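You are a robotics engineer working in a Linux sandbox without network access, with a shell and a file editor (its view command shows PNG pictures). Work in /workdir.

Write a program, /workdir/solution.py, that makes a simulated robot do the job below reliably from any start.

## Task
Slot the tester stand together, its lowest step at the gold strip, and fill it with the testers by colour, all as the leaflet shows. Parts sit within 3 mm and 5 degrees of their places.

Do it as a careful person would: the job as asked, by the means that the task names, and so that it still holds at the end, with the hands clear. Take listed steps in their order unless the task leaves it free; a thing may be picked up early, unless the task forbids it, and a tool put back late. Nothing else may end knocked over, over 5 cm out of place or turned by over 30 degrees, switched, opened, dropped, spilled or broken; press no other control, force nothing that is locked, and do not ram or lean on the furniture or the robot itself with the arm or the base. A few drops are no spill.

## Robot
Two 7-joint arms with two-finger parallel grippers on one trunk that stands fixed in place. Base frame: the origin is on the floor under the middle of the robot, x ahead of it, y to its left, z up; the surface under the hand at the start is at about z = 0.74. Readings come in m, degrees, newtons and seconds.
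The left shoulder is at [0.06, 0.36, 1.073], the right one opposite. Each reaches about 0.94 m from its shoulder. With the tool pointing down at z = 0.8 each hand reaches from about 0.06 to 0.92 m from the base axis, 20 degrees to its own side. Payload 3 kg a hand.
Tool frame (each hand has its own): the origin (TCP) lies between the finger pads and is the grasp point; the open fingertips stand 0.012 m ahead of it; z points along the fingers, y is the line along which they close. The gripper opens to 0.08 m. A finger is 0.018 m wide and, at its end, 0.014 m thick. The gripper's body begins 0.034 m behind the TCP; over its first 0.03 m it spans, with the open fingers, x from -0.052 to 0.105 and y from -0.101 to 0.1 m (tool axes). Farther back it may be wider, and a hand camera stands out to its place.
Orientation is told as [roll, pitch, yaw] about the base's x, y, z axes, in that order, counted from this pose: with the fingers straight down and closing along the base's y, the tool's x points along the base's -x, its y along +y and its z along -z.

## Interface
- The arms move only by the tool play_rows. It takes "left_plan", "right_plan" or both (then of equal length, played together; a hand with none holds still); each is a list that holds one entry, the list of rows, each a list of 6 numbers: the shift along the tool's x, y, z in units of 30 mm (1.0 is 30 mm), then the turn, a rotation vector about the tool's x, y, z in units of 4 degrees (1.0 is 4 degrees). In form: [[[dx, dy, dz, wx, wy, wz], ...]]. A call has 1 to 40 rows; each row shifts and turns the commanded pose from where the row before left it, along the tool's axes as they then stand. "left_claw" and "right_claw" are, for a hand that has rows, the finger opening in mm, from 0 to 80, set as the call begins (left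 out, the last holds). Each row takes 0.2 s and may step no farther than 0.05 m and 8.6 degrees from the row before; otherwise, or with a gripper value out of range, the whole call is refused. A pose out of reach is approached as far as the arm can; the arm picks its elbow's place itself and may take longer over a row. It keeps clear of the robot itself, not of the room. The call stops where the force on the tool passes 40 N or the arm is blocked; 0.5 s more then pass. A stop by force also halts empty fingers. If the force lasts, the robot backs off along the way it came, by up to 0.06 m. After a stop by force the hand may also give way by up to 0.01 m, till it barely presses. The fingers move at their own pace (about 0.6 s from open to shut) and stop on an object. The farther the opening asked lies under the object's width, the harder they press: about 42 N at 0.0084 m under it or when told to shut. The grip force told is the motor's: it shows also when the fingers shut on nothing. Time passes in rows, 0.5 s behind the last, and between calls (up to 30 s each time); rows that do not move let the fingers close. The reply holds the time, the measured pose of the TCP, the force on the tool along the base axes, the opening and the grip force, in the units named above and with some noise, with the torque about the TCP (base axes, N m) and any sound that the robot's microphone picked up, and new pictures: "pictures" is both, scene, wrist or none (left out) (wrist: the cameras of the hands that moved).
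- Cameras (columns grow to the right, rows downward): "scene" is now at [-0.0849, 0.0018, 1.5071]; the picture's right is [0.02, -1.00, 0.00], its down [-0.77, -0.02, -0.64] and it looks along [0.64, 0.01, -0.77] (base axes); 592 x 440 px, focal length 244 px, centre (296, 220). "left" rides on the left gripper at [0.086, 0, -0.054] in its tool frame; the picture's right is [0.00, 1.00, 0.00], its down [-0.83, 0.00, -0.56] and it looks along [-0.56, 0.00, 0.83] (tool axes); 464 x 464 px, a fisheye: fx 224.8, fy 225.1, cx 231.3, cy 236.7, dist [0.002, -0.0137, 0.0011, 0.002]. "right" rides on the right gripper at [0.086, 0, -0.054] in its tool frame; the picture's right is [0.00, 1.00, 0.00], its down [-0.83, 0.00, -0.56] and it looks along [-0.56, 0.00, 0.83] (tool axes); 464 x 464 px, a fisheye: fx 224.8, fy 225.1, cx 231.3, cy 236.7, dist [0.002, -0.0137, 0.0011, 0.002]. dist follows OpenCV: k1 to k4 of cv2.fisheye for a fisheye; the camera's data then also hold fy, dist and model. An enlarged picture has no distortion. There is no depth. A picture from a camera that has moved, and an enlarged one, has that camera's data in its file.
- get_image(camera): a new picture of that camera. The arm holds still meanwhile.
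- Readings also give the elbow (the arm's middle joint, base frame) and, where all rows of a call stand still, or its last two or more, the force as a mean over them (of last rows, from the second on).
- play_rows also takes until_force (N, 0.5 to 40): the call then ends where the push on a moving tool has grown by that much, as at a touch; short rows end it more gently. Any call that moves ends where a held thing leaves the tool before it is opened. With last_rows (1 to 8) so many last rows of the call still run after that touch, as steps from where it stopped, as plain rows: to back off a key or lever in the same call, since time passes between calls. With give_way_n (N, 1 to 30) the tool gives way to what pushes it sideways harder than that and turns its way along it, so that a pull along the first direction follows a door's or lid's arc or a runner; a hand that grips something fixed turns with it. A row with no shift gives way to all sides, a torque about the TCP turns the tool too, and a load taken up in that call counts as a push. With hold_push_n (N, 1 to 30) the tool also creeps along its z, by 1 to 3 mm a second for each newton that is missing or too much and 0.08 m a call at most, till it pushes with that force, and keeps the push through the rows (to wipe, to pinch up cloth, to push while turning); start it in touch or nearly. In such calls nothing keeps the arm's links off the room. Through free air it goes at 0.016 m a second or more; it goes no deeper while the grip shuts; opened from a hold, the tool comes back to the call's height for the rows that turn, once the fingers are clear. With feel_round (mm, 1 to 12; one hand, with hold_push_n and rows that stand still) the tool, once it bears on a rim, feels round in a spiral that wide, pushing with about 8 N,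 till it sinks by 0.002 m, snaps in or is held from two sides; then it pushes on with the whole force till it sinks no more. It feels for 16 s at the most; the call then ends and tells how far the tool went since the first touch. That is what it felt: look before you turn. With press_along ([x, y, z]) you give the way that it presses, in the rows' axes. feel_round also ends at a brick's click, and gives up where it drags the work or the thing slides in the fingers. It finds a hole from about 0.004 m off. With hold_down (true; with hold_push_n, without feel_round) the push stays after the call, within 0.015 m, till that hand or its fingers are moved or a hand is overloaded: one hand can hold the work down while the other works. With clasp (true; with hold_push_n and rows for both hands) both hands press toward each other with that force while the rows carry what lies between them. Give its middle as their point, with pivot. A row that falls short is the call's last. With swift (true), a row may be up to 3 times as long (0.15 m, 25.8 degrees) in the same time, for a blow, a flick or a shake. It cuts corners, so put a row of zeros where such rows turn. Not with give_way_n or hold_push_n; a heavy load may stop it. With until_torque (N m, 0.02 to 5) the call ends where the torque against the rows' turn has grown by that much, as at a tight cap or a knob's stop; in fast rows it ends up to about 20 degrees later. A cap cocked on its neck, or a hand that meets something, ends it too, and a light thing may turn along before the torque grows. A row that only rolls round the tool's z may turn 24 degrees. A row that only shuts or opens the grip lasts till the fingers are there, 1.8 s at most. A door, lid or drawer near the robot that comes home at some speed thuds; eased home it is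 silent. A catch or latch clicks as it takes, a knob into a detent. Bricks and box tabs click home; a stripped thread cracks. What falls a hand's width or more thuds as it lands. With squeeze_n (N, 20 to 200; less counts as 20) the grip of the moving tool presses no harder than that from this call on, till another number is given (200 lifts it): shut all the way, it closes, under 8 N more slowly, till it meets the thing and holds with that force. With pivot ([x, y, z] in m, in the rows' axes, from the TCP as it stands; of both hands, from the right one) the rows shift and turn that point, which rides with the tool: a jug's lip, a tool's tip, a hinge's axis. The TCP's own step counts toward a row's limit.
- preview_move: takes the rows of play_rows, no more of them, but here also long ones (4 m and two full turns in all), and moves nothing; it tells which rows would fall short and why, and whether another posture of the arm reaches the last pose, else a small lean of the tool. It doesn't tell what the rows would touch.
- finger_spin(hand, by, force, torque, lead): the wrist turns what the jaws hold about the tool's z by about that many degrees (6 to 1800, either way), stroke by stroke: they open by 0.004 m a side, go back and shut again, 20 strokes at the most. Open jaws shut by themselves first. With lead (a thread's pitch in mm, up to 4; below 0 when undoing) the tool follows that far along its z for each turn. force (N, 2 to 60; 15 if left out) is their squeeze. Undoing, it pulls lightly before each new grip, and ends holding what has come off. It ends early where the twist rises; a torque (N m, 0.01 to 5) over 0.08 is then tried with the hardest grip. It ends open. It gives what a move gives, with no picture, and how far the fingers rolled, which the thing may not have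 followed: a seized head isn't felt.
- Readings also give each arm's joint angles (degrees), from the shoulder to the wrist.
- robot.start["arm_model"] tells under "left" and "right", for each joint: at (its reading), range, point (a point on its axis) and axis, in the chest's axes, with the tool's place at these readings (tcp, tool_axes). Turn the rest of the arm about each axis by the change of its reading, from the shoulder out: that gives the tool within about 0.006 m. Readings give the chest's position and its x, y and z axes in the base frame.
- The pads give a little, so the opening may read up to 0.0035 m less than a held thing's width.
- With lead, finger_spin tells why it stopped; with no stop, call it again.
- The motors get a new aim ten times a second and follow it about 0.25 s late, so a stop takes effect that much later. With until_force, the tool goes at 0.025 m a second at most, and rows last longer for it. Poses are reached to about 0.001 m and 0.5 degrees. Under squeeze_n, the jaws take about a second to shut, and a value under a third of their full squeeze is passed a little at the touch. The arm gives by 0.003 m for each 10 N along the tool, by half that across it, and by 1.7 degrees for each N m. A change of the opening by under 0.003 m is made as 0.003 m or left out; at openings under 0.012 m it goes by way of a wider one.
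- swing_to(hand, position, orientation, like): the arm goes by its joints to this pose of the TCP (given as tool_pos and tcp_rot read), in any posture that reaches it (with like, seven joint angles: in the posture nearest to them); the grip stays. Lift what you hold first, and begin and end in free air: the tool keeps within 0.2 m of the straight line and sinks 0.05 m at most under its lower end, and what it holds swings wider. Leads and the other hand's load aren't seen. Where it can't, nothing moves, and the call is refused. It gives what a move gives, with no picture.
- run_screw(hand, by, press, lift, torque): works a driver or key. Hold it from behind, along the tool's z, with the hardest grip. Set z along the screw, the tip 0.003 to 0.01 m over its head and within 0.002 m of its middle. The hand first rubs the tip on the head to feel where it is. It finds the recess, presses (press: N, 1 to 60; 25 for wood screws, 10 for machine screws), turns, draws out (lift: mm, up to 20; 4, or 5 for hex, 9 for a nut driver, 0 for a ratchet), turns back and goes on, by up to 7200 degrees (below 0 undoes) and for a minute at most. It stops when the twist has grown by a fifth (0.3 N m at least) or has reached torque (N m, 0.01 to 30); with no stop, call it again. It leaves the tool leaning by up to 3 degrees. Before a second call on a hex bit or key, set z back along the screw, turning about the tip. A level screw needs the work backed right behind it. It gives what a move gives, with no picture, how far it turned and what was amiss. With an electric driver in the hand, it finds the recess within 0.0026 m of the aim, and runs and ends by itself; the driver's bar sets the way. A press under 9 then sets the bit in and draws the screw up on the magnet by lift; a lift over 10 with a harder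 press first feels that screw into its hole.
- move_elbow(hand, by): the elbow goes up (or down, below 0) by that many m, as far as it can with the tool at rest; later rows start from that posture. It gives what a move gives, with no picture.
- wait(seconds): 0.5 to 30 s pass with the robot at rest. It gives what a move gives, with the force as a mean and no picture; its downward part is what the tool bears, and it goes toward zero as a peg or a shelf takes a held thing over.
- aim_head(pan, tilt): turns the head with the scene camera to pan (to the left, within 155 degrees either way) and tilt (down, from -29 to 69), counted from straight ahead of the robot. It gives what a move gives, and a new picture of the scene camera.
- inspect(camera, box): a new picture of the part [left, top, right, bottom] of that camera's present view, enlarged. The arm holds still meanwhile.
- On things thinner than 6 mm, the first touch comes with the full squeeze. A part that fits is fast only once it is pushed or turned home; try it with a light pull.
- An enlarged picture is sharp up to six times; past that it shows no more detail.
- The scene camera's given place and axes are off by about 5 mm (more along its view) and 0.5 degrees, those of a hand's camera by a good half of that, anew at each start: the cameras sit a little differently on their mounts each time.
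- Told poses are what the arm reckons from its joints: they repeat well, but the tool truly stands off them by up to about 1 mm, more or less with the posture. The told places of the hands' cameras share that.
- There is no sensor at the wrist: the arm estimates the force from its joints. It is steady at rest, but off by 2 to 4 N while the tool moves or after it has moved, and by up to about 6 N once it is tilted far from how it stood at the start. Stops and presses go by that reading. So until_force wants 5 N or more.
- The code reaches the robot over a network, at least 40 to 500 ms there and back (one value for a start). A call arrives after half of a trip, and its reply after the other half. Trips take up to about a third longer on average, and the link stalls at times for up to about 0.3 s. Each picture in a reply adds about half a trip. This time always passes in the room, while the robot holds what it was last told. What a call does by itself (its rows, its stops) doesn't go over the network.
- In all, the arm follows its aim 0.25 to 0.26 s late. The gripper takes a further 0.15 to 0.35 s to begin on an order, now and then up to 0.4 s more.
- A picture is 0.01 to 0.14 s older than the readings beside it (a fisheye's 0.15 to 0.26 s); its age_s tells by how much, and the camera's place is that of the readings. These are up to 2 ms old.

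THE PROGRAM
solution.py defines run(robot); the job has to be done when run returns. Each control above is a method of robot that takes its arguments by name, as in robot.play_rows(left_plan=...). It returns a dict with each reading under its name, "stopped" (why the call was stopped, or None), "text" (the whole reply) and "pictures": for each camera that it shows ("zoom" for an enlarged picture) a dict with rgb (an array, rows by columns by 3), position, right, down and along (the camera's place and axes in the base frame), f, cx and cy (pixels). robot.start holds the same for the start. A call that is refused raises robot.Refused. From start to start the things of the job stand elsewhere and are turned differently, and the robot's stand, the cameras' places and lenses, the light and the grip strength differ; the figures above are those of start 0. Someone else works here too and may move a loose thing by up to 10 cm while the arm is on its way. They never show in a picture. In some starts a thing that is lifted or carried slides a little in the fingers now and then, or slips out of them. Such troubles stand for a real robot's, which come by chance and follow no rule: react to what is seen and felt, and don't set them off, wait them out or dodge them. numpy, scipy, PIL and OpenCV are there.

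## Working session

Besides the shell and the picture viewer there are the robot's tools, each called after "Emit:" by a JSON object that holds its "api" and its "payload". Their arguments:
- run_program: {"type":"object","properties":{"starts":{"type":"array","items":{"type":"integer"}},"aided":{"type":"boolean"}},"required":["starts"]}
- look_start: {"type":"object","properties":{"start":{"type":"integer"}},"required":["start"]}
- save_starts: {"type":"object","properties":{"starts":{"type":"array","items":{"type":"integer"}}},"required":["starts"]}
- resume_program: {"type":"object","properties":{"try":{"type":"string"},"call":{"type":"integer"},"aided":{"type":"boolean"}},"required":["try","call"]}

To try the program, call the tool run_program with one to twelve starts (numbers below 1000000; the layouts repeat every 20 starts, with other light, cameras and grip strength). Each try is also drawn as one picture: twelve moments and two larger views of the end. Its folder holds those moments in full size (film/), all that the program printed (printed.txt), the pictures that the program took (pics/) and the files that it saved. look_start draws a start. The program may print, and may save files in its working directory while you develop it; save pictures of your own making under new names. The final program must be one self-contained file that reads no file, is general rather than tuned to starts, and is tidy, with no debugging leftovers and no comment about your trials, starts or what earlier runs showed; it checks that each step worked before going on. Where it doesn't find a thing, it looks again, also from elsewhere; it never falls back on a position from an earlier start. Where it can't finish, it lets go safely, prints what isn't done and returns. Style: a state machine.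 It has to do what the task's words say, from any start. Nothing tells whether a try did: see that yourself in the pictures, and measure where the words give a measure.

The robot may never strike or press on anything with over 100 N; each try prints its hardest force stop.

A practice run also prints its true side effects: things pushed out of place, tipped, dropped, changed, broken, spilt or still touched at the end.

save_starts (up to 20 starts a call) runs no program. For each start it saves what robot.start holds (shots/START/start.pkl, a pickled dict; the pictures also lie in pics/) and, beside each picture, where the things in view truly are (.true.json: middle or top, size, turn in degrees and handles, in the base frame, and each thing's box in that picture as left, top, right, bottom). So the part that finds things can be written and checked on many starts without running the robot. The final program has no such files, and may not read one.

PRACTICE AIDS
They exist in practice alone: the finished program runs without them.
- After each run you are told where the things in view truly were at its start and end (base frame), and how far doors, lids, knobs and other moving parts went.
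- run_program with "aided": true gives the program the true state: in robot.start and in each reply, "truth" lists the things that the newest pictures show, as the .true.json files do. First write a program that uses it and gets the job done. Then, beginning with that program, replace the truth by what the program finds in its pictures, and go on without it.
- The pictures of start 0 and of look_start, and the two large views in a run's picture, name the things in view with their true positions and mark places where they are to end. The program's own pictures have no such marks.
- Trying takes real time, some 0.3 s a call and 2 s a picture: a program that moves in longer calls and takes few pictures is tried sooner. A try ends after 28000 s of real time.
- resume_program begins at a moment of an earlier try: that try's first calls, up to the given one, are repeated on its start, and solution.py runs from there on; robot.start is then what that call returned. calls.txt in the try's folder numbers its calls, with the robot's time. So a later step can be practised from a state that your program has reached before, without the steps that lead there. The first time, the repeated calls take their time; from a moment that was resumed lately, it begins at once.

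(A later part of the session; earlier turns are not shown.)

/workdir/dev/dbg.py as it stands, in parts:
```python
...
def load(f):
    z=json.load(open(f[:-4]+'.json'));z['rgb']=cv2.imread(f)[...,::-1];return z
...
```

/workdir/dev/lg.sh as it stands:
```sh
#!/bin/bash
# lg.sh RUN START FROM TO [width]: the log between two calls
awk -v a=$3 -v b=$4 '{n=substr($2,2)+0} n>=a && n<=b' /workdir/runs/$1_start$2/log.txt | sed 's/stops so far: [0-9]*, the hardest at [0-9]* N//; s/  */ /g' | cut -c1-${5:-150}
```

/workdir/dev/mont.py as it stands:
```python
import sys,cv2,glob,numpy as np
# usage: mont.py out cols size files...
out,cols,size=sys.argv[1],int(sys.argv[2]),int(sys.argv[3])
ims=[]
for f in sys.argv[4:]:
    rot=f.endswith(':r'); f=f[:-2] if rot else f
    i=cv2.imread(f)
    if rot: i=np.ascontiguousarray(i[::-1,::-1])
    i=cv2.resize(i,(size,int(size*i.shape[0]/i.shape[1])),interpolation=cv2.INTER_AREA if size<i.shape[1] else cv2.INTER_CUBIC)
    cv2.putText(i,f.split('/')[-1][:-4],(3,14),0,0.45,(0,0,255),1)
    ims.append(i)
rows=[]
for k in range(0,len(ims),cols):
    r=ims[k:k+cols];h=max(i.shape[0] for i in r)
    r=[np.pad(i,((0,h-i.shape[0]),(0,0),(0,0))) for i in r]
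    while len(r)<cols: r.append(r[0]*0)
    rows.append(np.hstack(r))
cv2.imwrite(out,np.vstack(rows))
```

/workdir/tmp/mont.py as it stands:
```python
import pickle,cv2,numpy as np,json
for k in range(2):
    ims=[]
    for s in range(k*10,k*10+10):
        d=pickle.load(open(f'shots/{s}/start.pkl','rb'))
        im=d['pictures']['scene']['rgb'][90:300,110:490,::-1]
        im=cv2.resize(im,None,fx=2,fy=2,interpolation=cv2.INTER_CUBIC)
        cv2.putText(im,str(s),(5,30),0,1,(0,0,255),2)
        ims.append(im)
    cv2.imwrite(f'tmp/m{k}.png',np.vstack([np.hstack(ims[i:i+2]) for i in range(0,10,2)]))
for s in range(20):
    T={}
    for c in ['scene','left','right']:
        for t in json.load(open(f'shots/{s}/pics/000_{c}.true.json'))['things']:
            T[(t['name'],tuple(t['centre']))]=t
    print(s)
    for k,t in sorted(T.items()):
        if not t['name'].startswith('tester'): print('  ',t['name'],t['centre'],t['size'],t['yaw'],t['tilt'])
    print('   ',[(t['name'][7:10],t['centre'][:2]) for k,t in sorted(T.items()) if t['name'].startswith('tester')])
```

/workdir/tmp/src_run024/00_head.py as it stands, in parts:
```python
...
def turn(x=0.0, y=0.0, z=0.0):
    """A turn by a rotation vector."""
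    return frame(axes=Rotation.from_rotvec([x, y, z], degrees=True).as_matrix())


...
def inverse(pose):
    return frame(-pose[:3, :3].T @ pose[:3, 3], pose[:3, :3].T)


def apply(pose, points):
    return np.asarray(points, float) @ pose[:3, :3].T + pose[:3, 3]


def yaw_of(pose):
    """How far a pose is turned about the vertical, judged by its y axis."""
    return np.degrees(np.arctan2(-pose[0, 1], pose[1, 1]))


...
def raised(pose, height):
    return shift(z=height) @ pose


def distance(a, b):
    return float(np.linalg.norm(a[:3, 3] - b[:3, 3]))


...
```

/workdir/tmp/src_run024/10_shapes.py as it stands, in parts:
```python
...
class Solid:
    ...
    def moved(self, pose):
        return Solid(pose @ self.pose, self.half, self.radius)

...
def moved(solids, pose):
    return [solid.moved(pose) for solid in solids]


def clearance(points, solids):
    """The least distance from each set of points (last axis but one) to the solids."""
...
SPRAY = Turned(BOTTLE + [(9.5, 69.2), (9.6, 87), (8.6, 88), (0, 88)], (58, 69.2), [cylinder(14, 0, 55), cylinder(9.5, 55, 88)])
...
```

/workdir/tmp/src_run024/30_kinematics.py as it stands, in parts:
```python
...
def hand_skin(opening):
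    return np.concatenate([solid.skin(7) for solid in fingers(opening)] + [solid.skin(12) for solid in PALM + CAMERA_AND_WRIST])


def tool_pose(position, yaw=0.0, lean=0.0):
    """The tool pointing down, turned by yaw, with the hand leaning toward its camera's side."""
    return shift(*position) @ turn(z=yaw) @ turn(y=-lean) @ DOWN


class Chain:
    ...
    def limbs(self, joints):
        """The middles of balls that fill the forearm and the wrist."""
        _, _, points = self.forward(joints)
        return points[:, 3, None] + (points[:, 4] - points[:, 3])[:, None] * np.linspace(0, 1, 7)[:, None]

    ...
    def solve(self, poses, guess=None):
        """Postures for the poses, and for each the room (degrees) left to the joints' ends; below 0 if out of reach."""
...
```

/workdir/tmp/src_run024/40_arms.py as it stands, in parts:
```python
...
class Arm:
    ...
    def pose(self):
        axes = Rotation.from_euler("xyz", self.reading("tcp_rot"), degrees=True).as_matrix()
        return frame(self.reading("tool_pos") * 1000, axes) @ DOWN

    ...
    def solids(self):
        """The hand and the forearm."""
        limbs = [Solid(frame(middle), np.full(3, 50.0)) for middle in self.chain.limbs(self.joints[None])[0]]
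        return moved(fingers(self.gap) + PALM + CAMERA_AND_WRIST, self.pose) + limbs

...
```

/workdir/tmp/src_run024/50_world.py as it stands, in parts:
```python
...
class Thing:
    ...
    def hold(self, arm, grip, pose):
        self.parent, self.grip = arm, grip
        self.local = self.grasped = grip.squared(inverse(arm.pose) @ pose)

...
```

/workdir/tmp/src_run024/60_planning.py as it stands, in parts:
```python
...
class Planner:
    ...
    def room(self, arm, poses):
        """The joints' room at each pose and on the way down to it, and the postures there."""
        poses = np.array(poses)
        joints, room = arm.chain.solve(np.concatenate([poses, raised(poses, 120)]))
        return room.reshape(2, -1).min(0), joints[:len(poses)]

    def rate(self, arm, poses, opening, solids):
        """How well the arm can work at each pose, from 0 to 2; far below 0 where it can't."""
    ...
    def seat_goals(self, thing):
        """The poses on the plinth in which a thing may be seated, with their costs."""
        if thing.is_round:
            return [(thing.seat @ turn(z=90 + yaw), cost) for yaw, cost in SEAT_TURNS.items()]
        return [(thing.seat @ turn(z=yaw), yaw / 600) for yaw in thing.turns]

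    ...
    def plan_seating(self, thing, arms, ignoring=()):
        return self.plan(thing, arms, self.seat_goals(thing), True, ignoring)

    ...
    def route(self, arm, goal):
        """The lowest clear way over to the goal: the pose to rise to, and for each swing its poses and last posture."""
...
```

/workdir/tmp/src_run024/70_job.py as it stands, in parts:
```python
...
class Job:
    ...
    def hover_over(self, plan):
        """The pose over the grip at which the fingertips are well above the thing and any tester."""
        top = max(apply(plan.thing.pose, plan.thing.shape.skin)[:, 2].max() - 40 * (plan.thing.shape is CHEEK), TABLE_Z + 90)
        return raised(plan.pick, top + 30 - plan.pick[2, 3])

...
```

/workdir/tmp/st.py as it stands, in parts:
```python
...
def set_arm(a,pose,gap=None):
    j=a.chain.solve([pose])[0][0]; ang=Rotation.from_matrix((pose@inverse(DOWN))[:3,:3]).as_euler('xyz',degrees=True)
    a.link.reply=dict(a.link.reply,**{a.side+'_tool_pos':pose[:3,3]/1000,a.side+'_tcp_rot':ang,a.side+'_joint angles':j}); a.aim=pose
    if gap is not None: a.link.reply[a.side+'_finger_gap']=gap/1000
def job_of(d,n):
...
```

```bash
cd /workdir; dev/lg.sh 024 135 245 420 170 | grep -v " fit \|LOOK" | head -230 | grep -n "STATE\|STOP\|swing\|REFUS\|out of reach" | cut -c1-170 | head -120; ls runs/024_start135/pics | tail -50 | tr '\n' ' '
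```

```text
3:411.5 #245 STATE choose
4:411.5 #245 STATE take teal spray right turn 105 grip [0] seating True
6:416.7 #247 swing l 0 [ 359.7 599.8 1130.7] [ 0.1 -28.1 -72.1] F [ 2.3 -1.5 -1.4] gap 26.1 
7:419.2 #248 swing r 0 [ 500.9 -249.1 1063. ] [ 2.5 -19.9 87.4] F [0.8 0.2 1.1] gap 26.1 
8:421.6 #249 swing r 0 [ 255.9 102.4 1009.7] [ -0.3 -20. 105. ] F [1.4 0.2 0.4] gap 26.1 
14:428.9 #254 STATE put teal spray right turn 105 grip [0] seating True
16:433.4 #256 swing r 0 [ 527. -30.6 1085. ] [ 0.2 -20.1 103.8] F [ 0.6 0. -0.4] gap 18.3 
22:442.8 #262 play_ r 1 {'until_force': 9} [527.7 -31.1 924. ] [ -0.1 -19.2 103.9] F [ 0.7 -0.3 1.9] gap 18.3 STOP the force on the tool changed by as much as was asked 
25:444.3 #263 STATE check
28:445.9 #264 STATE choose
29:445.9 #264 STATE take black spray right turn 210 grip [0] seating True
31:450.2 #266 swing r 0 [ 235.8 -33.3 1034.9] [ -0.2 -19.9 -149.8] F [0.9 1.6 1. ] gap 26.1 
37:457.8 #271 STATE put black spray right turn 210 grip [0] seating True
39:461.7 #273 swing r 0 [ 420.4 -180.4 1059.2] [ 0. -20. 104.1] F [ 0.8 1.6 -0.6] gap 18.3 
40:464.3 #274 swing r 0 [ 577.6 -31.6 1060. ] [ 0. -20. 103.9] F [0.3 0.6 0.4] gap 18.3 
46:473.3 #280 play_ r 1 {'until_force': 9} [580.2 -32.5 931.5] [ 0.1 -19.9 103.9] F [ 0.8 -0.1 1.3] gap 18.3 STOP the force on the tool changed by as much as was asked 
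47:477.8 #281 play_ r 3 {'hold_push_n': 10, 'feel_round': 3} [580.5 -29.9 923.7] [ 0.6 -20.1 103.7] F [-0.2 0. 1.4] gap 18.3 STOP it sank and bears again, or is held from
50:479.0 #282 STATE check
53:480.6 #283 STATE choose
54:480.6 #283 STATE take brown dropper right turn 105 grip [0] seating True
56:484.4 #285 swing r 0 [ 240.9 158.9 1035.4] [ -0.1 -20. 104.7] F [1.4 0.3 0.6] gap 26.1 
62:491.9 #290 STATE put brown dropper right turn 105 grip [0] seating True
64:496.4 #292 swing r 0 [ 430. -93. 1084.4] [ 0.1 -20.1 92.2] F [0.3 1.1 0.2] gap 17.9 
70:506.3 #298 play_ r 1 {'until_force': 9} [430.7 -94.9 892.1] [ -0.3 -20.1 92. ] F [-0.3 0.4 2.6] gap 17.9 STOP the force on the tool changed by as much as was asked 
73:507.4 #299 STATE check
76:509.0 #300 STATE choose
77:509.0 #300 STATE take red dropper right turn 210 grip [0] seating True
79:513.4 #302 swing r 0 [ 233.7 -135.4 985. ] [ -0.1 -19.9 -150.1] F [ 1.1 1.8 -1.2] gap 26.9 
85:520.7 #307 STATE put red dropper right turn 210 grip [0] seating True
87:525.0 #309 swing r 0 [ 480.8 -91.7 1034.5] [ 0.1 -19.9 104.2] F [-0.3 -0.1 -0.5] gap 17.9 
96:535.0 #316 STATE check
99:536.6 #317 STATE choose
100:536.6 #317 STATE take orange dropper right turn 15 grip [0] seating True
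102:543.2 #319 swing r 0 [ 315. 53.9 1035.3] [ 0. -19.9 15. ] F [0.8 0.4 0.5] gap 26.9 
108:550.5 #324 STATE put orange dropper right turn 15 grip [0] seating True
110:556.9 #326 swing r 0 [ 419.6 -180.1 1084.6] [ 0. -19.9 103.7] F [ 0.6 2.3 -0.2] gap 17.9 
111:559.1 #327 swing r 0 [ 530.1 -90.7 1084.6] [ 0. -19.7 104. ] F [ 0.1 -0.9 -1. ] gap 17.9 
117:568.9 #333 play_ r 1 {'until_force': 9} [530.1 -90.2 891.8] [ 0.5 -19.8 103.8] F [0.1 0.5 1.9] gap 17.9 STOP the force on the tool changed by as much as was asked 
120:570.4 #334 STATE check
123:572.0 #335 STATE choose
124:572.0 #335 STATE take blue dropper right turn 240 grip [0] seating True
126:577.1 #337 swing r 0 [ 483.9 84.4 1034.7] [ -0.1 -19.9 -119.8] F [ 0.8 1.9 -0.1] gap 26.9 
132:585.8 #342 STATE put blue dropper right turn 240 grip [0] seating True
134:591.3 #344 swing r 0 [ 420.4 -179.8 1059.2] [ -0.1 -19.6 103.8] F [1.2 0.3 1.3] gap 17.9 
135:593.1 #345 swing r 0 [ 580.9 -87.7 1059.5] [ 0. -19.6 103.8] F [ 0. 1. -0.7] gap 17.5 
145:603.2 #352 STATE check
148:604.8 #353 STATE choose
149:604.8 #353 STATE take white pot left turn 240 grip [1] seating True
150:608.3 #354 swing r 0 [ 359.4 -600.4 1129.9] [ -0.2 -28. 72.2] F [ 1.7 -0.6 0.6] gap 26.5 
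151:611.6 #355 swing l 0 [ 673.1 164.3 1058.7] [ 0.2 -21.8 -97.2] F [ 0.9 -0.4 -0.6] gap 26.1 
152:611.6 #356 REFUSED swing_to it found no way there; nothing moved
153:619.3 #357 play_ l 20 [ 262.9 -432.1 887.2] [ 0.1 -28. -119.6] F [ 1.7 -1.1 -0.4] gap 26.1 left hand out of reach, approached as far as the arm can: row 20 (row 20: t
154:619.3 #357 STATE recover
155:619.3 #357 STATE failed white pot
156:619.3 #357 STATE choose
157:619.3 #357 STATE take white pot left turn 225 grip [0] seating True
158:619.3 #358 REFUSED swing_to it found no way there; nothing moved
159:621.8 #359 play_ l 8 [ 260.7 -436. 872.4] [ 0.3 -24.1 -127.4] F [ 1.6 -1. -1.6] gap 26.1 left hand out of reach, approached as far as the arm can: row 5 (row 5: the a
160:621.8 #359 STATE recover
161:621.8 #359 STATE failed white pot
162:621.8 #359 STATE choose
163:621.8 #359 STATE take white pot left turn 240 grip [1] seating True
164:621.8 #360 REFUSED swing_to it found no way there; nothing moved
171:632.7 #366 STATE put white pot left turn 240 grip [1] seating True
172:634.5 #367 play_ l 3 [ 253.5 -437.1 874.8] [ -0.1 -28.3 -119.9] F [ 0.8 -1.2 -1.3] gap 39.0 left hand out of reach, approached as far as the arm can: row 3 (row 3: th
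173:634.5 #368 REFUSED swing_to it found no way there; nothing moved
183:649.4 #376 STATE check
186:651.0 #377 STATE choose
187:651.0 #377 STATE take yellow pot right turn 75 grip [0] seating True
189:655.9 #379 swing l 0 [ 576. 304.9 1094.4] [ -2.6 -22.5 -164.9] F [-0.3 -1.6 -0.5] gap 47.2 
190:658.1 #380 swing l 0 [ 359.2 600.2 1129.9] [ 0.2 -28. -71.8] F [ 0.2 -1.4 -0.9] gap 47.2 
191:661.5 #381 swing r 0 [ 688.8 -220.5 1064.9] [ 3. -10.9 71.2] F [-0.9 1.1 1. ] gap 26.5 
192:661.5 #382 REFUSED swing_to it found no way there; nothing moved
199:675.5 #388 STATE put yellow pot right turn 75 grip [0] seating True
201:680.9 #390 swing r 0 [ 508.4 -147.7 1044.2] [ 0. -20. 104.1] F [-0.6 1.2 0.1] gap 39.0 
207:690.5 #396 play_ r 1 {'until_force': 9} [ 507. -148.1 820.9] [ 0.5 -19.7 103.6] F [-0.1 0. 1.2] gap 39.0 STOP the force on the tool changed by as much as was asked 
210:691.6 #397 STATE check
213:693.2 #398 STATE choose
214:693.2 #398 STATE take green pot right turn 30 grip [0] seating True
216:699.4 #400 swing r 0 [309.6 -32.1 985.8] [ 0.2 -20. 30.1] F [1.1 0.8 1.8] gap 47.2 
222:707.7 #405 STATE put green pot right turn 30 grip [0] seating True
224:714.7 #407 swing r 0 [ 571.8 -146.3 1020.3] [ 0. -19.9 103.6] F [-1.3 2.3 -0.7] gap 39.0 
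230:724.1 #413 play_ r 1 {'until_force': 9} [ 570.4 -145.9 821.2] [ -0.1 -19.8 104.2] F [0.5 0.6 1.1] gap 39.0 STOP the force on the tool changed by as much as was asked 
337_right.json 337_right.png 341_right.json 341_right.png 348_right.json 348_right.png 351_right.json 351_right.png 355_right.json 355_right.png 359_right.json 359_right.png 367_right.json 367_right.png 370_right.json 370_right.png 374_right.json 374_right.png 378_right.json 378_right.png 386_right.json 386_right.png 389_right.json 389_right.png 394_right.json 394_right.png 403_left.json 403_left.png 412_left.json 412_left.png 415_left.json 415_left.png 419_left.json 419_left.png 426_right.json 426_right.png 434_right.json 434_right.png 437_right.json 437_right.png 441_right.json 441_right.png 444_right.json 444_right.png 452_right.json 452_right.png 455_right.json 455_right.png 459_right.json 459_right.png 
```

```bash
cd /workdir/runs/024_start135; ls ov_2[2-9]* ov_3* ov_4* | tr '\n' ' '; python3 ../../dev/mont.py /workdir/tmp/m.png 4 400 ov_223.jpg ov_238.jpg ov_245.jpg ov_257.jpg ov_264.jpg ov_275.jpg ov_283.jpg ov_293.jpg ov_300.jpg ov_328.jpg ov_370.jpg ov_408.jpg
```

```text
ov_223.jpg ov_231.jpg ov_238.jpg ov_241.jpg ov_245.jpg ov_250.jpg ov_257.jpg ov_260.jpg ov_264.jpg ov_267.jpg ov_275.jpg ov_278.jpg ov_283.jpg ov_286.jpg ov_293.jpg ov_296.jpg ov_300.jpg ov_303.jpg ov_310.jpg ov_313.jpg ov_317.jpg ov_320.jpg ov_328.jpg ov_331.jpg ov_335.jpg ov_338.jpg ov_346.jpg ov_349.jpg ov_353.jpg ov_362.jpg ov_370.jpg ov_373.jpg ov_377.jpg ov_384.jpg ov_391.jpg ov_394.jpg ov_398.jpg ov_401.jpg ov_408.jpg ov_411.jpg ov_415.jpg 
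```

View /workdir/tmp/m.png

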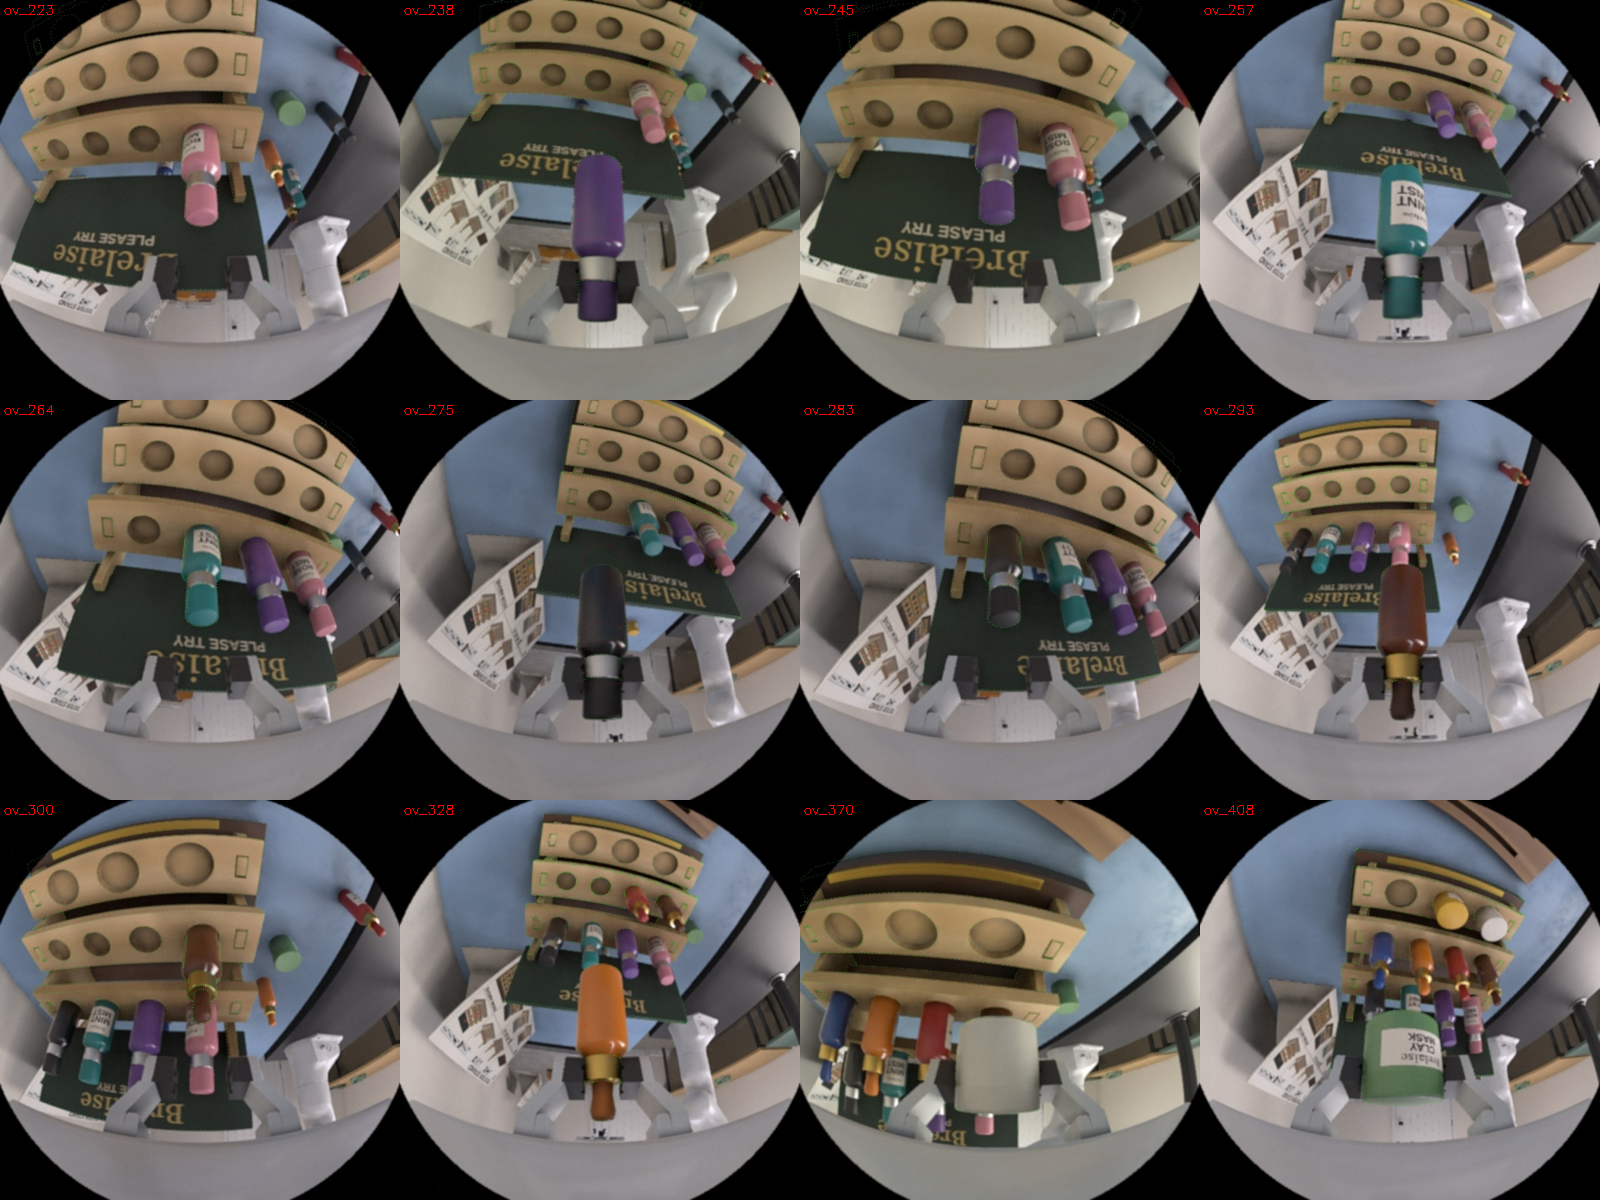

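```bash
cd /workdir/runs/024_start135; /workdir/dev/lg.sh 024 135 353 392 330 | grep -v " fit "; python3 ../../dev/mont.py /workdir/tmp/m.png 3 520 ov_346.jpg ov_353.jpg ov_362.jpg ov_370.jpg ov_377.jpg ov_391.jpg
```

```text
604.8 #353 play_ r 5 [580.2 -88.1 947.8] [ 0.2 -19.3 104.1] F [-0.3 0. -0.6] gap 26.5 
604.8 #353 LOOK right 353
604.8 #353 SEATED blue dropper q 0.78 h 0.9
604.8 #353 STATE choose
604.8 #353 STATE take white pot left turn 240 grip [1] seating True
608.3 #354 swing r 0 [ 359.4 -600.4 1129.9] [ -0.2 -28. 72.2] F [ 1.7 -0.6 0.6] gap 26.5 
611.6 #355 swing l 0 [ 673.1 164.3 1058.7] [ 0.2 -21.8 -97.2] F [ 0.9 -0.4 -0.6] gap 26.1 
611.6 #356 REFUSED swing_to it found no way there; nothing moved
619.3 #357 play_ l 20 [ 262.9 -432.1 887.2] [ 0.1 -28. -119.6] F [ 1.7 -1.1 -0.4] gap 26.1 left hand out of reach, approached as far as the arm can: row 20 (row 20: the arm would meet the other arm; short by 0.011 m and 0.0 degrees)
619.3 #357 STATE recover
619.3 #357 STATE failed white pot
619.3 #357 STATE choose
619.3 #357 STATE take white pot left turn 225 grip [0] seating True
619.3 #358 REFUSED swing_to it found no way there; nothing moved
621.8 #359 play_ l 8 [ 260.7 -436. 872.4] [ 0.3 -24.1 -127.4] F [ 1.6 -1. -1.6] gap 26.1 left hand out of reach, approached as far as the arm can: row 5 (row 5: the arm would meet the other arm; short by 0.004 m and 2.0 degrees)
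621.8 #359 STATE recover
621.8 #359 STATE failed white pot
621.8 #359 STATE choose
621.8 #359 STATE take white pot left turn 240 grip [1] seating True
621.8 #360 REFUSED swing_to it found no way there; nothing moved
624.2 #361 play_ l 8 [ 253.5 -437.8 860.8] [ 0. -27.7 -119.9] F [ 2. -1.2 0. ] gap 26.1 
626.6 #362 play_ l 3 {'left_claw': 52.5} [ 252.8 -438.8 860.7] [ 0. -27.7 -119.9] F [ 2.8 -1. -0.1] gap 52.3 
626.6 #362 LOOK left 362
628.3 #363 play_ l 4 [ 252.8 -437.1 806.2] [ -0.2 -28.4 -119.8] F [ 2.7 -1.2 0.2] gap 52.3 
630.3 #364 play_ l 1 {'until_force': 10} [ 252.9 -436.8 769.9] [ -0.2 -28.4 -119.8] F [ 1.2 -1.5 -0.2] gap 52.3 
631.5 #365 play_ l 1 {'left_claw': 0.0} [ 253.4 -436.8 770.1] [ -0.2 -28.4 -119.7] F [ 1.4 -1.1 -0.5] gap 39.0 
632.7 #366 play_ l 3 [ 253.4 -437.2 796. ] [ -0.1 -28.4 -119.8] F [ 1.6 -0.9 -3.8] gap 39.0 
632.7 #366 STATE put white pot left turn 240 grip [1] seating True
634.5 #367 play_ l 3 [ 253.5 -437.1 874.8] [ -0.1 -28.3 -119.9] F [ 0.8 -1.2 -1.3] gap 39.0 left hand out of reach, approached as far as the arm can: row 3 (row 3: the arm would meet the other arm; short by 0.021 m and 0.0 degrees)
634.5 #368 REFUSED swing_to it found no way there; nothing moved
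640.0 #369 play_ l 24 [ 443. -151.9 896.9] [ -0.2 -28.3 104. ] F [-0.5 -1.5 -0.5] gap 39.0 
641.0 #370 play_ l 2 [ 442.9 -152. 896.7] [ -0.3 -28.3 104.1] F [-0.2 -1. -0.2] gap 39.0 
641.0 #370 LOOK left 370
642.5 #371 play_ l 3 [ 443.1 -148.6 862.5] [ 0. -28.8 104. ] F [-1.7 0.4 -0.2] gap 39.0 
643.9 #372 play_ l 1 {'until_force': 9} [ 443.5 -148.1 842.1] [ 0. -28.8 104. ] F [-0.8 0.6 1.5] gap 39.0 
644.9 #373 play_ l 2 [ 443.5 -148. 841.9] [ 0. -28.8 104. ] F [-0.8 0.4 1.6] gap 39.0 
644.9 #373 LOOK left 373
646.2 #374 play_ l 2 [ 443.6 -148. 834.3] [ 0. -28.8 104. ] F [-0.7 -0.2 0.9] gap 39.0 
647.5 #375 play_ l 1 {'until_force': 9} [ 444.2 -148.7 820. ] [ -0.1 -28.6 104.1] F [-2.3 1.9 6.6] gap 39.0 
647.5 #375 SLIDE white pot l True end-home [-0. -0.2 0.7] miss 0.7 fails 2
649.4 #376 play_ l 1 {'left_claw': 47.5} [ 444.3 -148.8 820.1] [ -0.1 -28.6 104. ] F [-1.4 0. 1.6] gap 47.2 
649.4 #376 STATE check
651.0 #377 play_ l 5 [ 443.4 -148.4 872.2] [ -0.1 -28.6 104. ] F [-2.1 0.7 -0.4] gap 47.2 
651.0 #377 LOOK left 377
651.0 #377 SEATED white pot q 1.00 h 1.3
651.0 #377 STATE choose
651.0 #377 STATE take yellow pot right turn 75 grip [0] seating True
652.8 #378 play_ l 3 [ 444.2 -147.9 997.8] [ 0. -28.5 104. ] F [-0.3 -0.2 -1.4] gap 47.2 
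655.9 #379 swing l 0 [ 576. 304.9 1094.4] [ -2.6 -22.5 -164.9] F [-0.3 -1.6 -0.5] gap 47.2 
658.1 #380 swing l 0 [ 359.2 600.2 1129.9] [ 0.2 -28. -71.8] F [ 0.2 -1.4 -0.9] gap 47.2 
661.5 #381 swing r 0 [ 688.8 -220.5 1064.9] [ 3. -10.9 71.2] F [-0.9 1.1 1. ] gap 26.5 
661.5 #382 REFUSED swing_to it found no way there; nothing moved
667.6 #383 play_ r 19 [346.2 420.8 909.8] [ 0.1 -20. 75. ] F [-0.8 0. 1.5] gap 26.5 
669.0 #384 play_ r 4 {'right_claw': 52.5} [346.3 420.8 859.7] [ 0.1 -20. 75. ] F [0.3 0.2 1.4] gap 52.6 
669.0 #384 LOOK right 384
670.5 #385 play_ r 4 [347.1 419.1 806.6] [ 0.1 -20. 75.1] F [0.7 0. 0.4] gap 52.6 
672.5 #386 play_ r 1 {'until_force': 10} [347.5 418.5 770.5] [ 0.1 -20. 75. ] F [0. 0.8 1.3] gap 52.6 
674.3 #387 play_ r 1 {'right_claw': 0.0} [347.6 418.4 770.5] [ 0.1 -20. 75.1] F [-0.2 0.9 1. ] gap 39.0 
675.5 #388 play_ r 3 [347.4 419.1 794.7] [ 0.2 -19.9 75. ] F [ 0.3 0.8 -0.1] gap 39.0 
675.5 #388 STATE put yellow pot right turn 75 grip [0] seating True
677.6 #389 play_ r 6 [ 346.2 418.9 1045.5] [ 0.1 -20. 75.1] F [-0.3 -0.2 0. ] gap 39.0 
680.9 #390 swing r 0 [ 508.4 -147.7 1044.2] [ 0. -20. 104.1] F [-0.6 1.2 0.1] gap 39.0 
681.9 #391 play_ r 2 [ 508.3 -147.6 1044.3] [ -0.1 -20. 104.3] F [-0.9 1. 0. ] gap 39.0 
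681.9 #391 LOOK right 391
685.2 #392 play_ r 8 [ 506.7 -148.8 862.7] [ -0.1 -20. 104.3] F [ 0.3 0. -0.8] gap 39.0 
```

View /workdir/tmp/m.png

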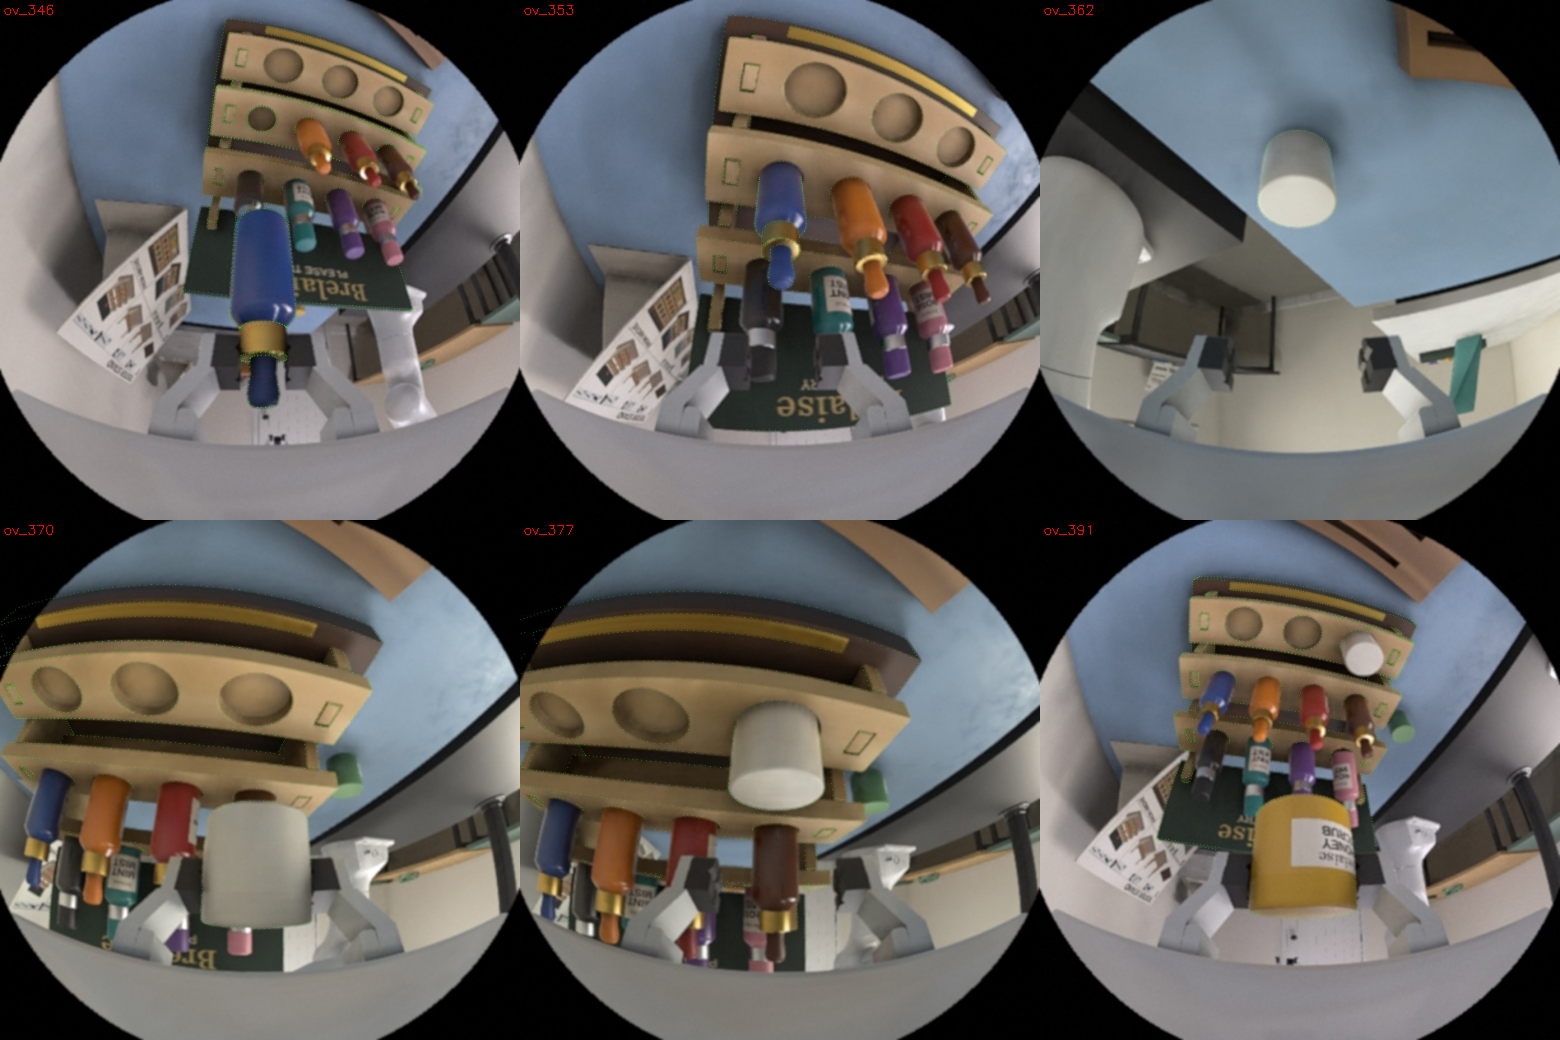

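```bash
cd /workdir; cat tmp/st.py; sed -n '355,372p' runs/024_start135/calls.txt | cut -c1-400; ls runs/024_start135/job_3*
```

```text
# load a Job from a job_###.pkl (offline)
exec(open('/workdir/dev/dbg.py').read())
np.set_printoptions(precision=1,suppress=True,linewidth=200)
class R:
    class Refused(Exception): pass
def set_arm(a,pose,gap=None):
    j=a.chain.solve([pose])[0][0]; ang=Rotation.from_matrix((pose@inverse(DOWN))[:3,:3]).as_euler('xyz',degrees=True)
    a.link.reply=dict(a.link.reply,**{a.side+'_tool_pos':pose[:3,3]/1000,a.side+'_tcp_rot':ang,a.side+'_joint angles':j}); a.aim=pose
    if gap is not None: a.link.reply[a.side+'_finger_gap']=gap/1000
def job_of(d,n):
    st=pickle.load(open(f'/workdir/runs/{d}/job_{n:03d}.pkl','rb')); s=int(d.split('start')[1])%20
    r=R(); r.start=pickle.load(open(f'/workdir/shots/{s}/start.pkl','rb')); r.start.update(st['start']); J=Job(r)
    nm=lambda p:getattr(p,'name',getattr(p,'side',None)); P={nm(x):x for x in J.world.things+J.arms}; P[None]=None
    for k,(l,p,f) in st['things'].items(): P[k].local,P[k].parent,P[k].grasped,P[k].grip=l,P[p],l,(P[k].grips or [None])[0]
    for a,c,m in zip(J.arms,st['corr'],st['aim']): a.camera_correction=c; set_arm(a,m)
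    J.scene_correction,J.world.table,J.workplace=st['scene'],st['table'].reshape(-1,2),st['workplace']
    return J,P
355 621.8 s play_rows
356 624.2 s play_rows
357 626.6 s play_rows
358 628.3 s play_rows
359 630.3 s play_rows
360 631.5 s play_rows
361 632.7 s play_rows
362 634.5 s play_rows
363 640.0 s play_rows
364 641.0 s play_rows
365 642.5 s play_rows
366 643.9 s play_rows
367 644.9 s play_rows
368 646.2 s play_rows
369 647.5 s play_rows
370 649.4 s play_rows
371 651.0 s play_rows
372 652.8 s play_rows
runs/024_start135/job_300.pkl
runs/024_start135/job_317.pkl
runs/024_start135/job_335.pkl
runs/024_start135/job_353.pkl
runs/024_start135/job_357.pkl
runs/024_start135/job_359.pkl
runs/024_start135/job_377.pkl
runs/024_start135/job_398.pkl
```

```bash
cd /workdir; cat > tmp/a1.py <<'E'
exec(open('/workdir/tmp/st.py').read())
J,P=job_of('024_start135',353); W=J.world; pl=J.planner; t=P['white pot']
print(t.pose[:3,3], J.right.chain.low, J.right.chain.high)
for a in J.arms:
  for g in t.grips[:4]:
    picks=[t.pose@turn(z=y)@g.tool for y in t.turns]
    r,j=pl.room(a,picks); print(a.side,r.round().astype(int)); 
    if a is J.right: print('   ',j[r.argmax()], pl.rate(a,picks,g.opening,W.solids([t])).max())
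    print('   put',pl.rate(a,[W.plinth.pose@goal@g.tool for goal,_ in pl.seat_goals(t)],g.release,W.solids([t])))
# replay
plan=pl.plan_seating(t,J.arms); print(plan.arm.side,plan.turn)
a=J.left; set_arm(J.right,tool_pose((360,-600,1130),72,28))
start,sw=pl.route(a,J.hover_over(plan))
pink=moved(SPRAY.solids,P['pink spray'].pose)
for poses,j in sw:
    for p in poses: print(p[:3,3],yaw_of(p),clearance(apply(p,hand_skin(26))[None],pink))
set_arm(a,raised(plan.pick,25),39); t.hold(a,plan.grip,t.pose@turn(z=plan.turn)); t.local=inverse(plan.grip.tool)
goal=raised(W.plinth.pose@plan.goal,48)@inverse(t.local)
start,sw=pl.route(a,goal); print('start',start[:3,3])
for poses,j in sw:
    for p in poses: print(p[:3,3],yaw_of(p),[round(float(np.min([s.distance(apply(p,hand_skin(39))).min() for s in moved(P[n].shape.solids,P[n].pose)]))) for n in ('pink spray','brown dropper')])
E
python3 tmp/a1.py
```

```text
[ 253.5 -437.7  740. ] [-164.  -99. -164.    6. -164.  -33. -209.] [164.  99. 164. 174. 164. 179. 119.]
left [-99 -99 -99 -99 -99 -99 -99 -99 -99 -99 -99 -99 -99 -99 -99  15  25  31  32  33  32  30  24  13]
   put [  0.5   0.8 -99.  -99.  -99. ]
left [-99 -99 -99 -99 -99 -99 -99 -99 -99 -99 -99 -99 -99 -99 -99  22  31  33  34  34  34  33  30  19]
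   put [  0.5   0.7 -99.    0.6 -99. ]
left [-99 -99 -99 -99 -99 -99 -99 -99 -99 -99 -99 -99 -99 -99 -99 -99   8  14  17  18  17  13   6 -99]
   put [-99. -99. -99. -99. -99.]
left [-99 -99 -99 -99 -99 -99 -99 -99 -99 -99 -99 -99 -99 -99 -99 -99 -99 -99 -99 -99 -99 -99 -99 -99]
   put [-99. -99. -99. -99. -99.]
right [-99 -28 -23 -18 -15 -11  -8  -6  -4  -3  -2  -2  -3  -3  -5 -58 -59 -58 -55 -49 -27 -99 -99 -99]
    [ -22.2    5.7   -0.   174.2   -7.2   20.1 -180.1] -99.0
   put [  1.3   1.4   1.2 -99.    1. ]
right [-99 -99 -24 -17 -12  -8  -5  -2   1   2   3   3   3   1  -1 -55 -58 -59 -59 -58 -99 -99 -99 -99]
    [ -20.9    8.1   -0.2  169.1   -5.5   30.9 -180.6] -99.0
   put [1.3 1.4 1.2 1.2 0.9]
right [-23 -22 -20 -18 -16 -14 -13 -11 -10  -9  -9  -9  -9  -9 -10 -12 -14 -16 -18 -20 -22 -23 -24 -24]
    [ -27.9    5.7   -1.8  179.1  -25.8    5.4 -168.9] -99.0
   put [-99.  -99.  -99.  -99.    0.9]
right [-16 -16 -16 -16 -16 -16 -16 -16 -16 -16 -16 -16 -16 -15 -15 -16 -16 -16 -16 -16 -16 -16 -16 -16]
    [-46.5  11.7  32.4 183.5  25.2 -14.8 110.8] -99.0
   put [-99. -99. -99. -99. -99.]
left 240
[ 467.5  551.5 1125.3] -78.38565069797049 [200.]
[ 566.2  459.8 1113.3] -84.71367086081223 [200.]
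[ 638.8  327.6 1094.2] -90.97832280962405 [200.]
[ 669.4  164.8 1068.4] -97.14223178598805 [200.]
[ 646.9  -12.8 1036.2] -103.15352422169705 [200.]
[ 566.7 -185.6  998.6] -108.97005363399379 [121.8]
[ 432.1 -333.3  956.2] -114.57860562430176 [200.]
[ 253.5 -437.7  910. ] -119.99999999999493 [200.]
start [ 253.5 -437.7  896. ]
[ 274.9 -411.7  889.9] -137.57366537025783 [262, 218]
[ 297.5 -382.4  884.6] -155.63626356450524 [241, 202]
[ 321.1 -350.   880.7] -173.62267531728375 [209, 166]
[ 345.4 -314.7  878.5] 168.81853795031307 [174, 122]
[ 370.2 -276.8  878.6] 151.7089733899458 [136, 87]
[ 395.1 -236.7  881.4] 135.00156612410473 [116, 69]
[ 419.6 -194.7  887.1] 118.91869533752819 [116, 60]
[ 443.2 -151.3  896. ] 104.02549157584725 [84, 37]
```

```bash
cd /workdir; cat > tmp/a2.py <<'E'
exec(open('/workdir/tmp/st.py').read())
J,P=job_of('024_start135',353); W=J.world; a=J.left
for n in (231,238,362,370,373,377):
    st=pickle.load(open(f'runs/024_start135/st_{n:03d}.pkl','rb')); pose,gap,j=st['tools']['left']
    mine=a.chain.solve([pose])[0][0]
    L=a.chain.limbs(j[None])[0]
    print(n,'real',j,'mine',mine,'elbow',L[0],'wrist',L[-1],'clear',clearance(L[None],W.solids())-68)
E
python3 tmp/a2.py; ls runs/024_start135/film
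```

```text
231 real [  61.    34.9    9.3  103.7   34.2   42.7 -107.2] mine [  63.7   34.8    6.3  103.6   36.4   43.4 -108.4] elbow [ 168.5  136.9 1285.7] wrist [ 264.  -166.3 1055.2] clear [132.]
238 real [  37.6   21.5   12.4   89.4  -16.3   95.2 -203.5] mine [  37.9   21.5   12.1   89.4  -16.2   95.1 -203.6] elbow [ 200.5  229.5 1337.6] wrist [ 451.2  -67.4 1281. ] clear [132.]
362 real [ 35.8  85.2  73.3  64.  -65.3  52.  -27.7] mine [ 70.   57.3   6.2  67.4  24.2  38.7 -64.2] elbow [ 270.9  110.5 1076. ] wrist [ 299.7 -275.2 1007.8] clear [132.]
370 real [  14.6   75.3   78.1   71.6  -68.5  111.8 -171.7] mine [  49.9   44.5    8.8   76.2  -15.    87.2 -193.9] elbow [ 339.8  203.7 1136.9] wrist [ 460.1 -169.8 1120.1] clear [132.]
373 real [  14.7   78.2   74.3   72.5  -69.6  107.5 -171.7] mine [  49.6   48.8    8.6   77.   -15.7   82.6 -193.2] elbow [ 343.6  203.4 1116. ] wrist [ 462.2 -167.5 1065.2] clear [132.]
377 real [  14.4   75.9   75.7   72.7  -68.1  109.4 -171.8] mine [  49.6   46.1    8.8   77.2  -15.3   85.  -193.6] elbow [ 341.9  205.  1130.4] wrist [ 460.6 -167.7 1095.5] clear [132.]
00_0s.png
01_36s.png
02_73s.png
03_101s.png
04_133s.png
05_181s.png
06_227s.png
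07_315s.png
08_437s.png
09_543s.png
10_640s.png
11_730s.png
```

```bash
cd /workdir; python3 - <<'E'
from PIL import Image
im=[Image.open(f'runs/024_start135/film/{n}.png') for n in ('10_640s','11_730s')]
print(im[0].size)
w,h=im[0].size
out=Image.new('RGB',(1500,700))
for k,i in enumerate(im): out.paste(i.crop((int(w*.3),int(h*.2),int(w*.7),int(h*.7))).resize((750,700),Image.LANCZOS),(750*k,0))
out.save('tmp/m.png')
E
```

```text
(640, 400)
```

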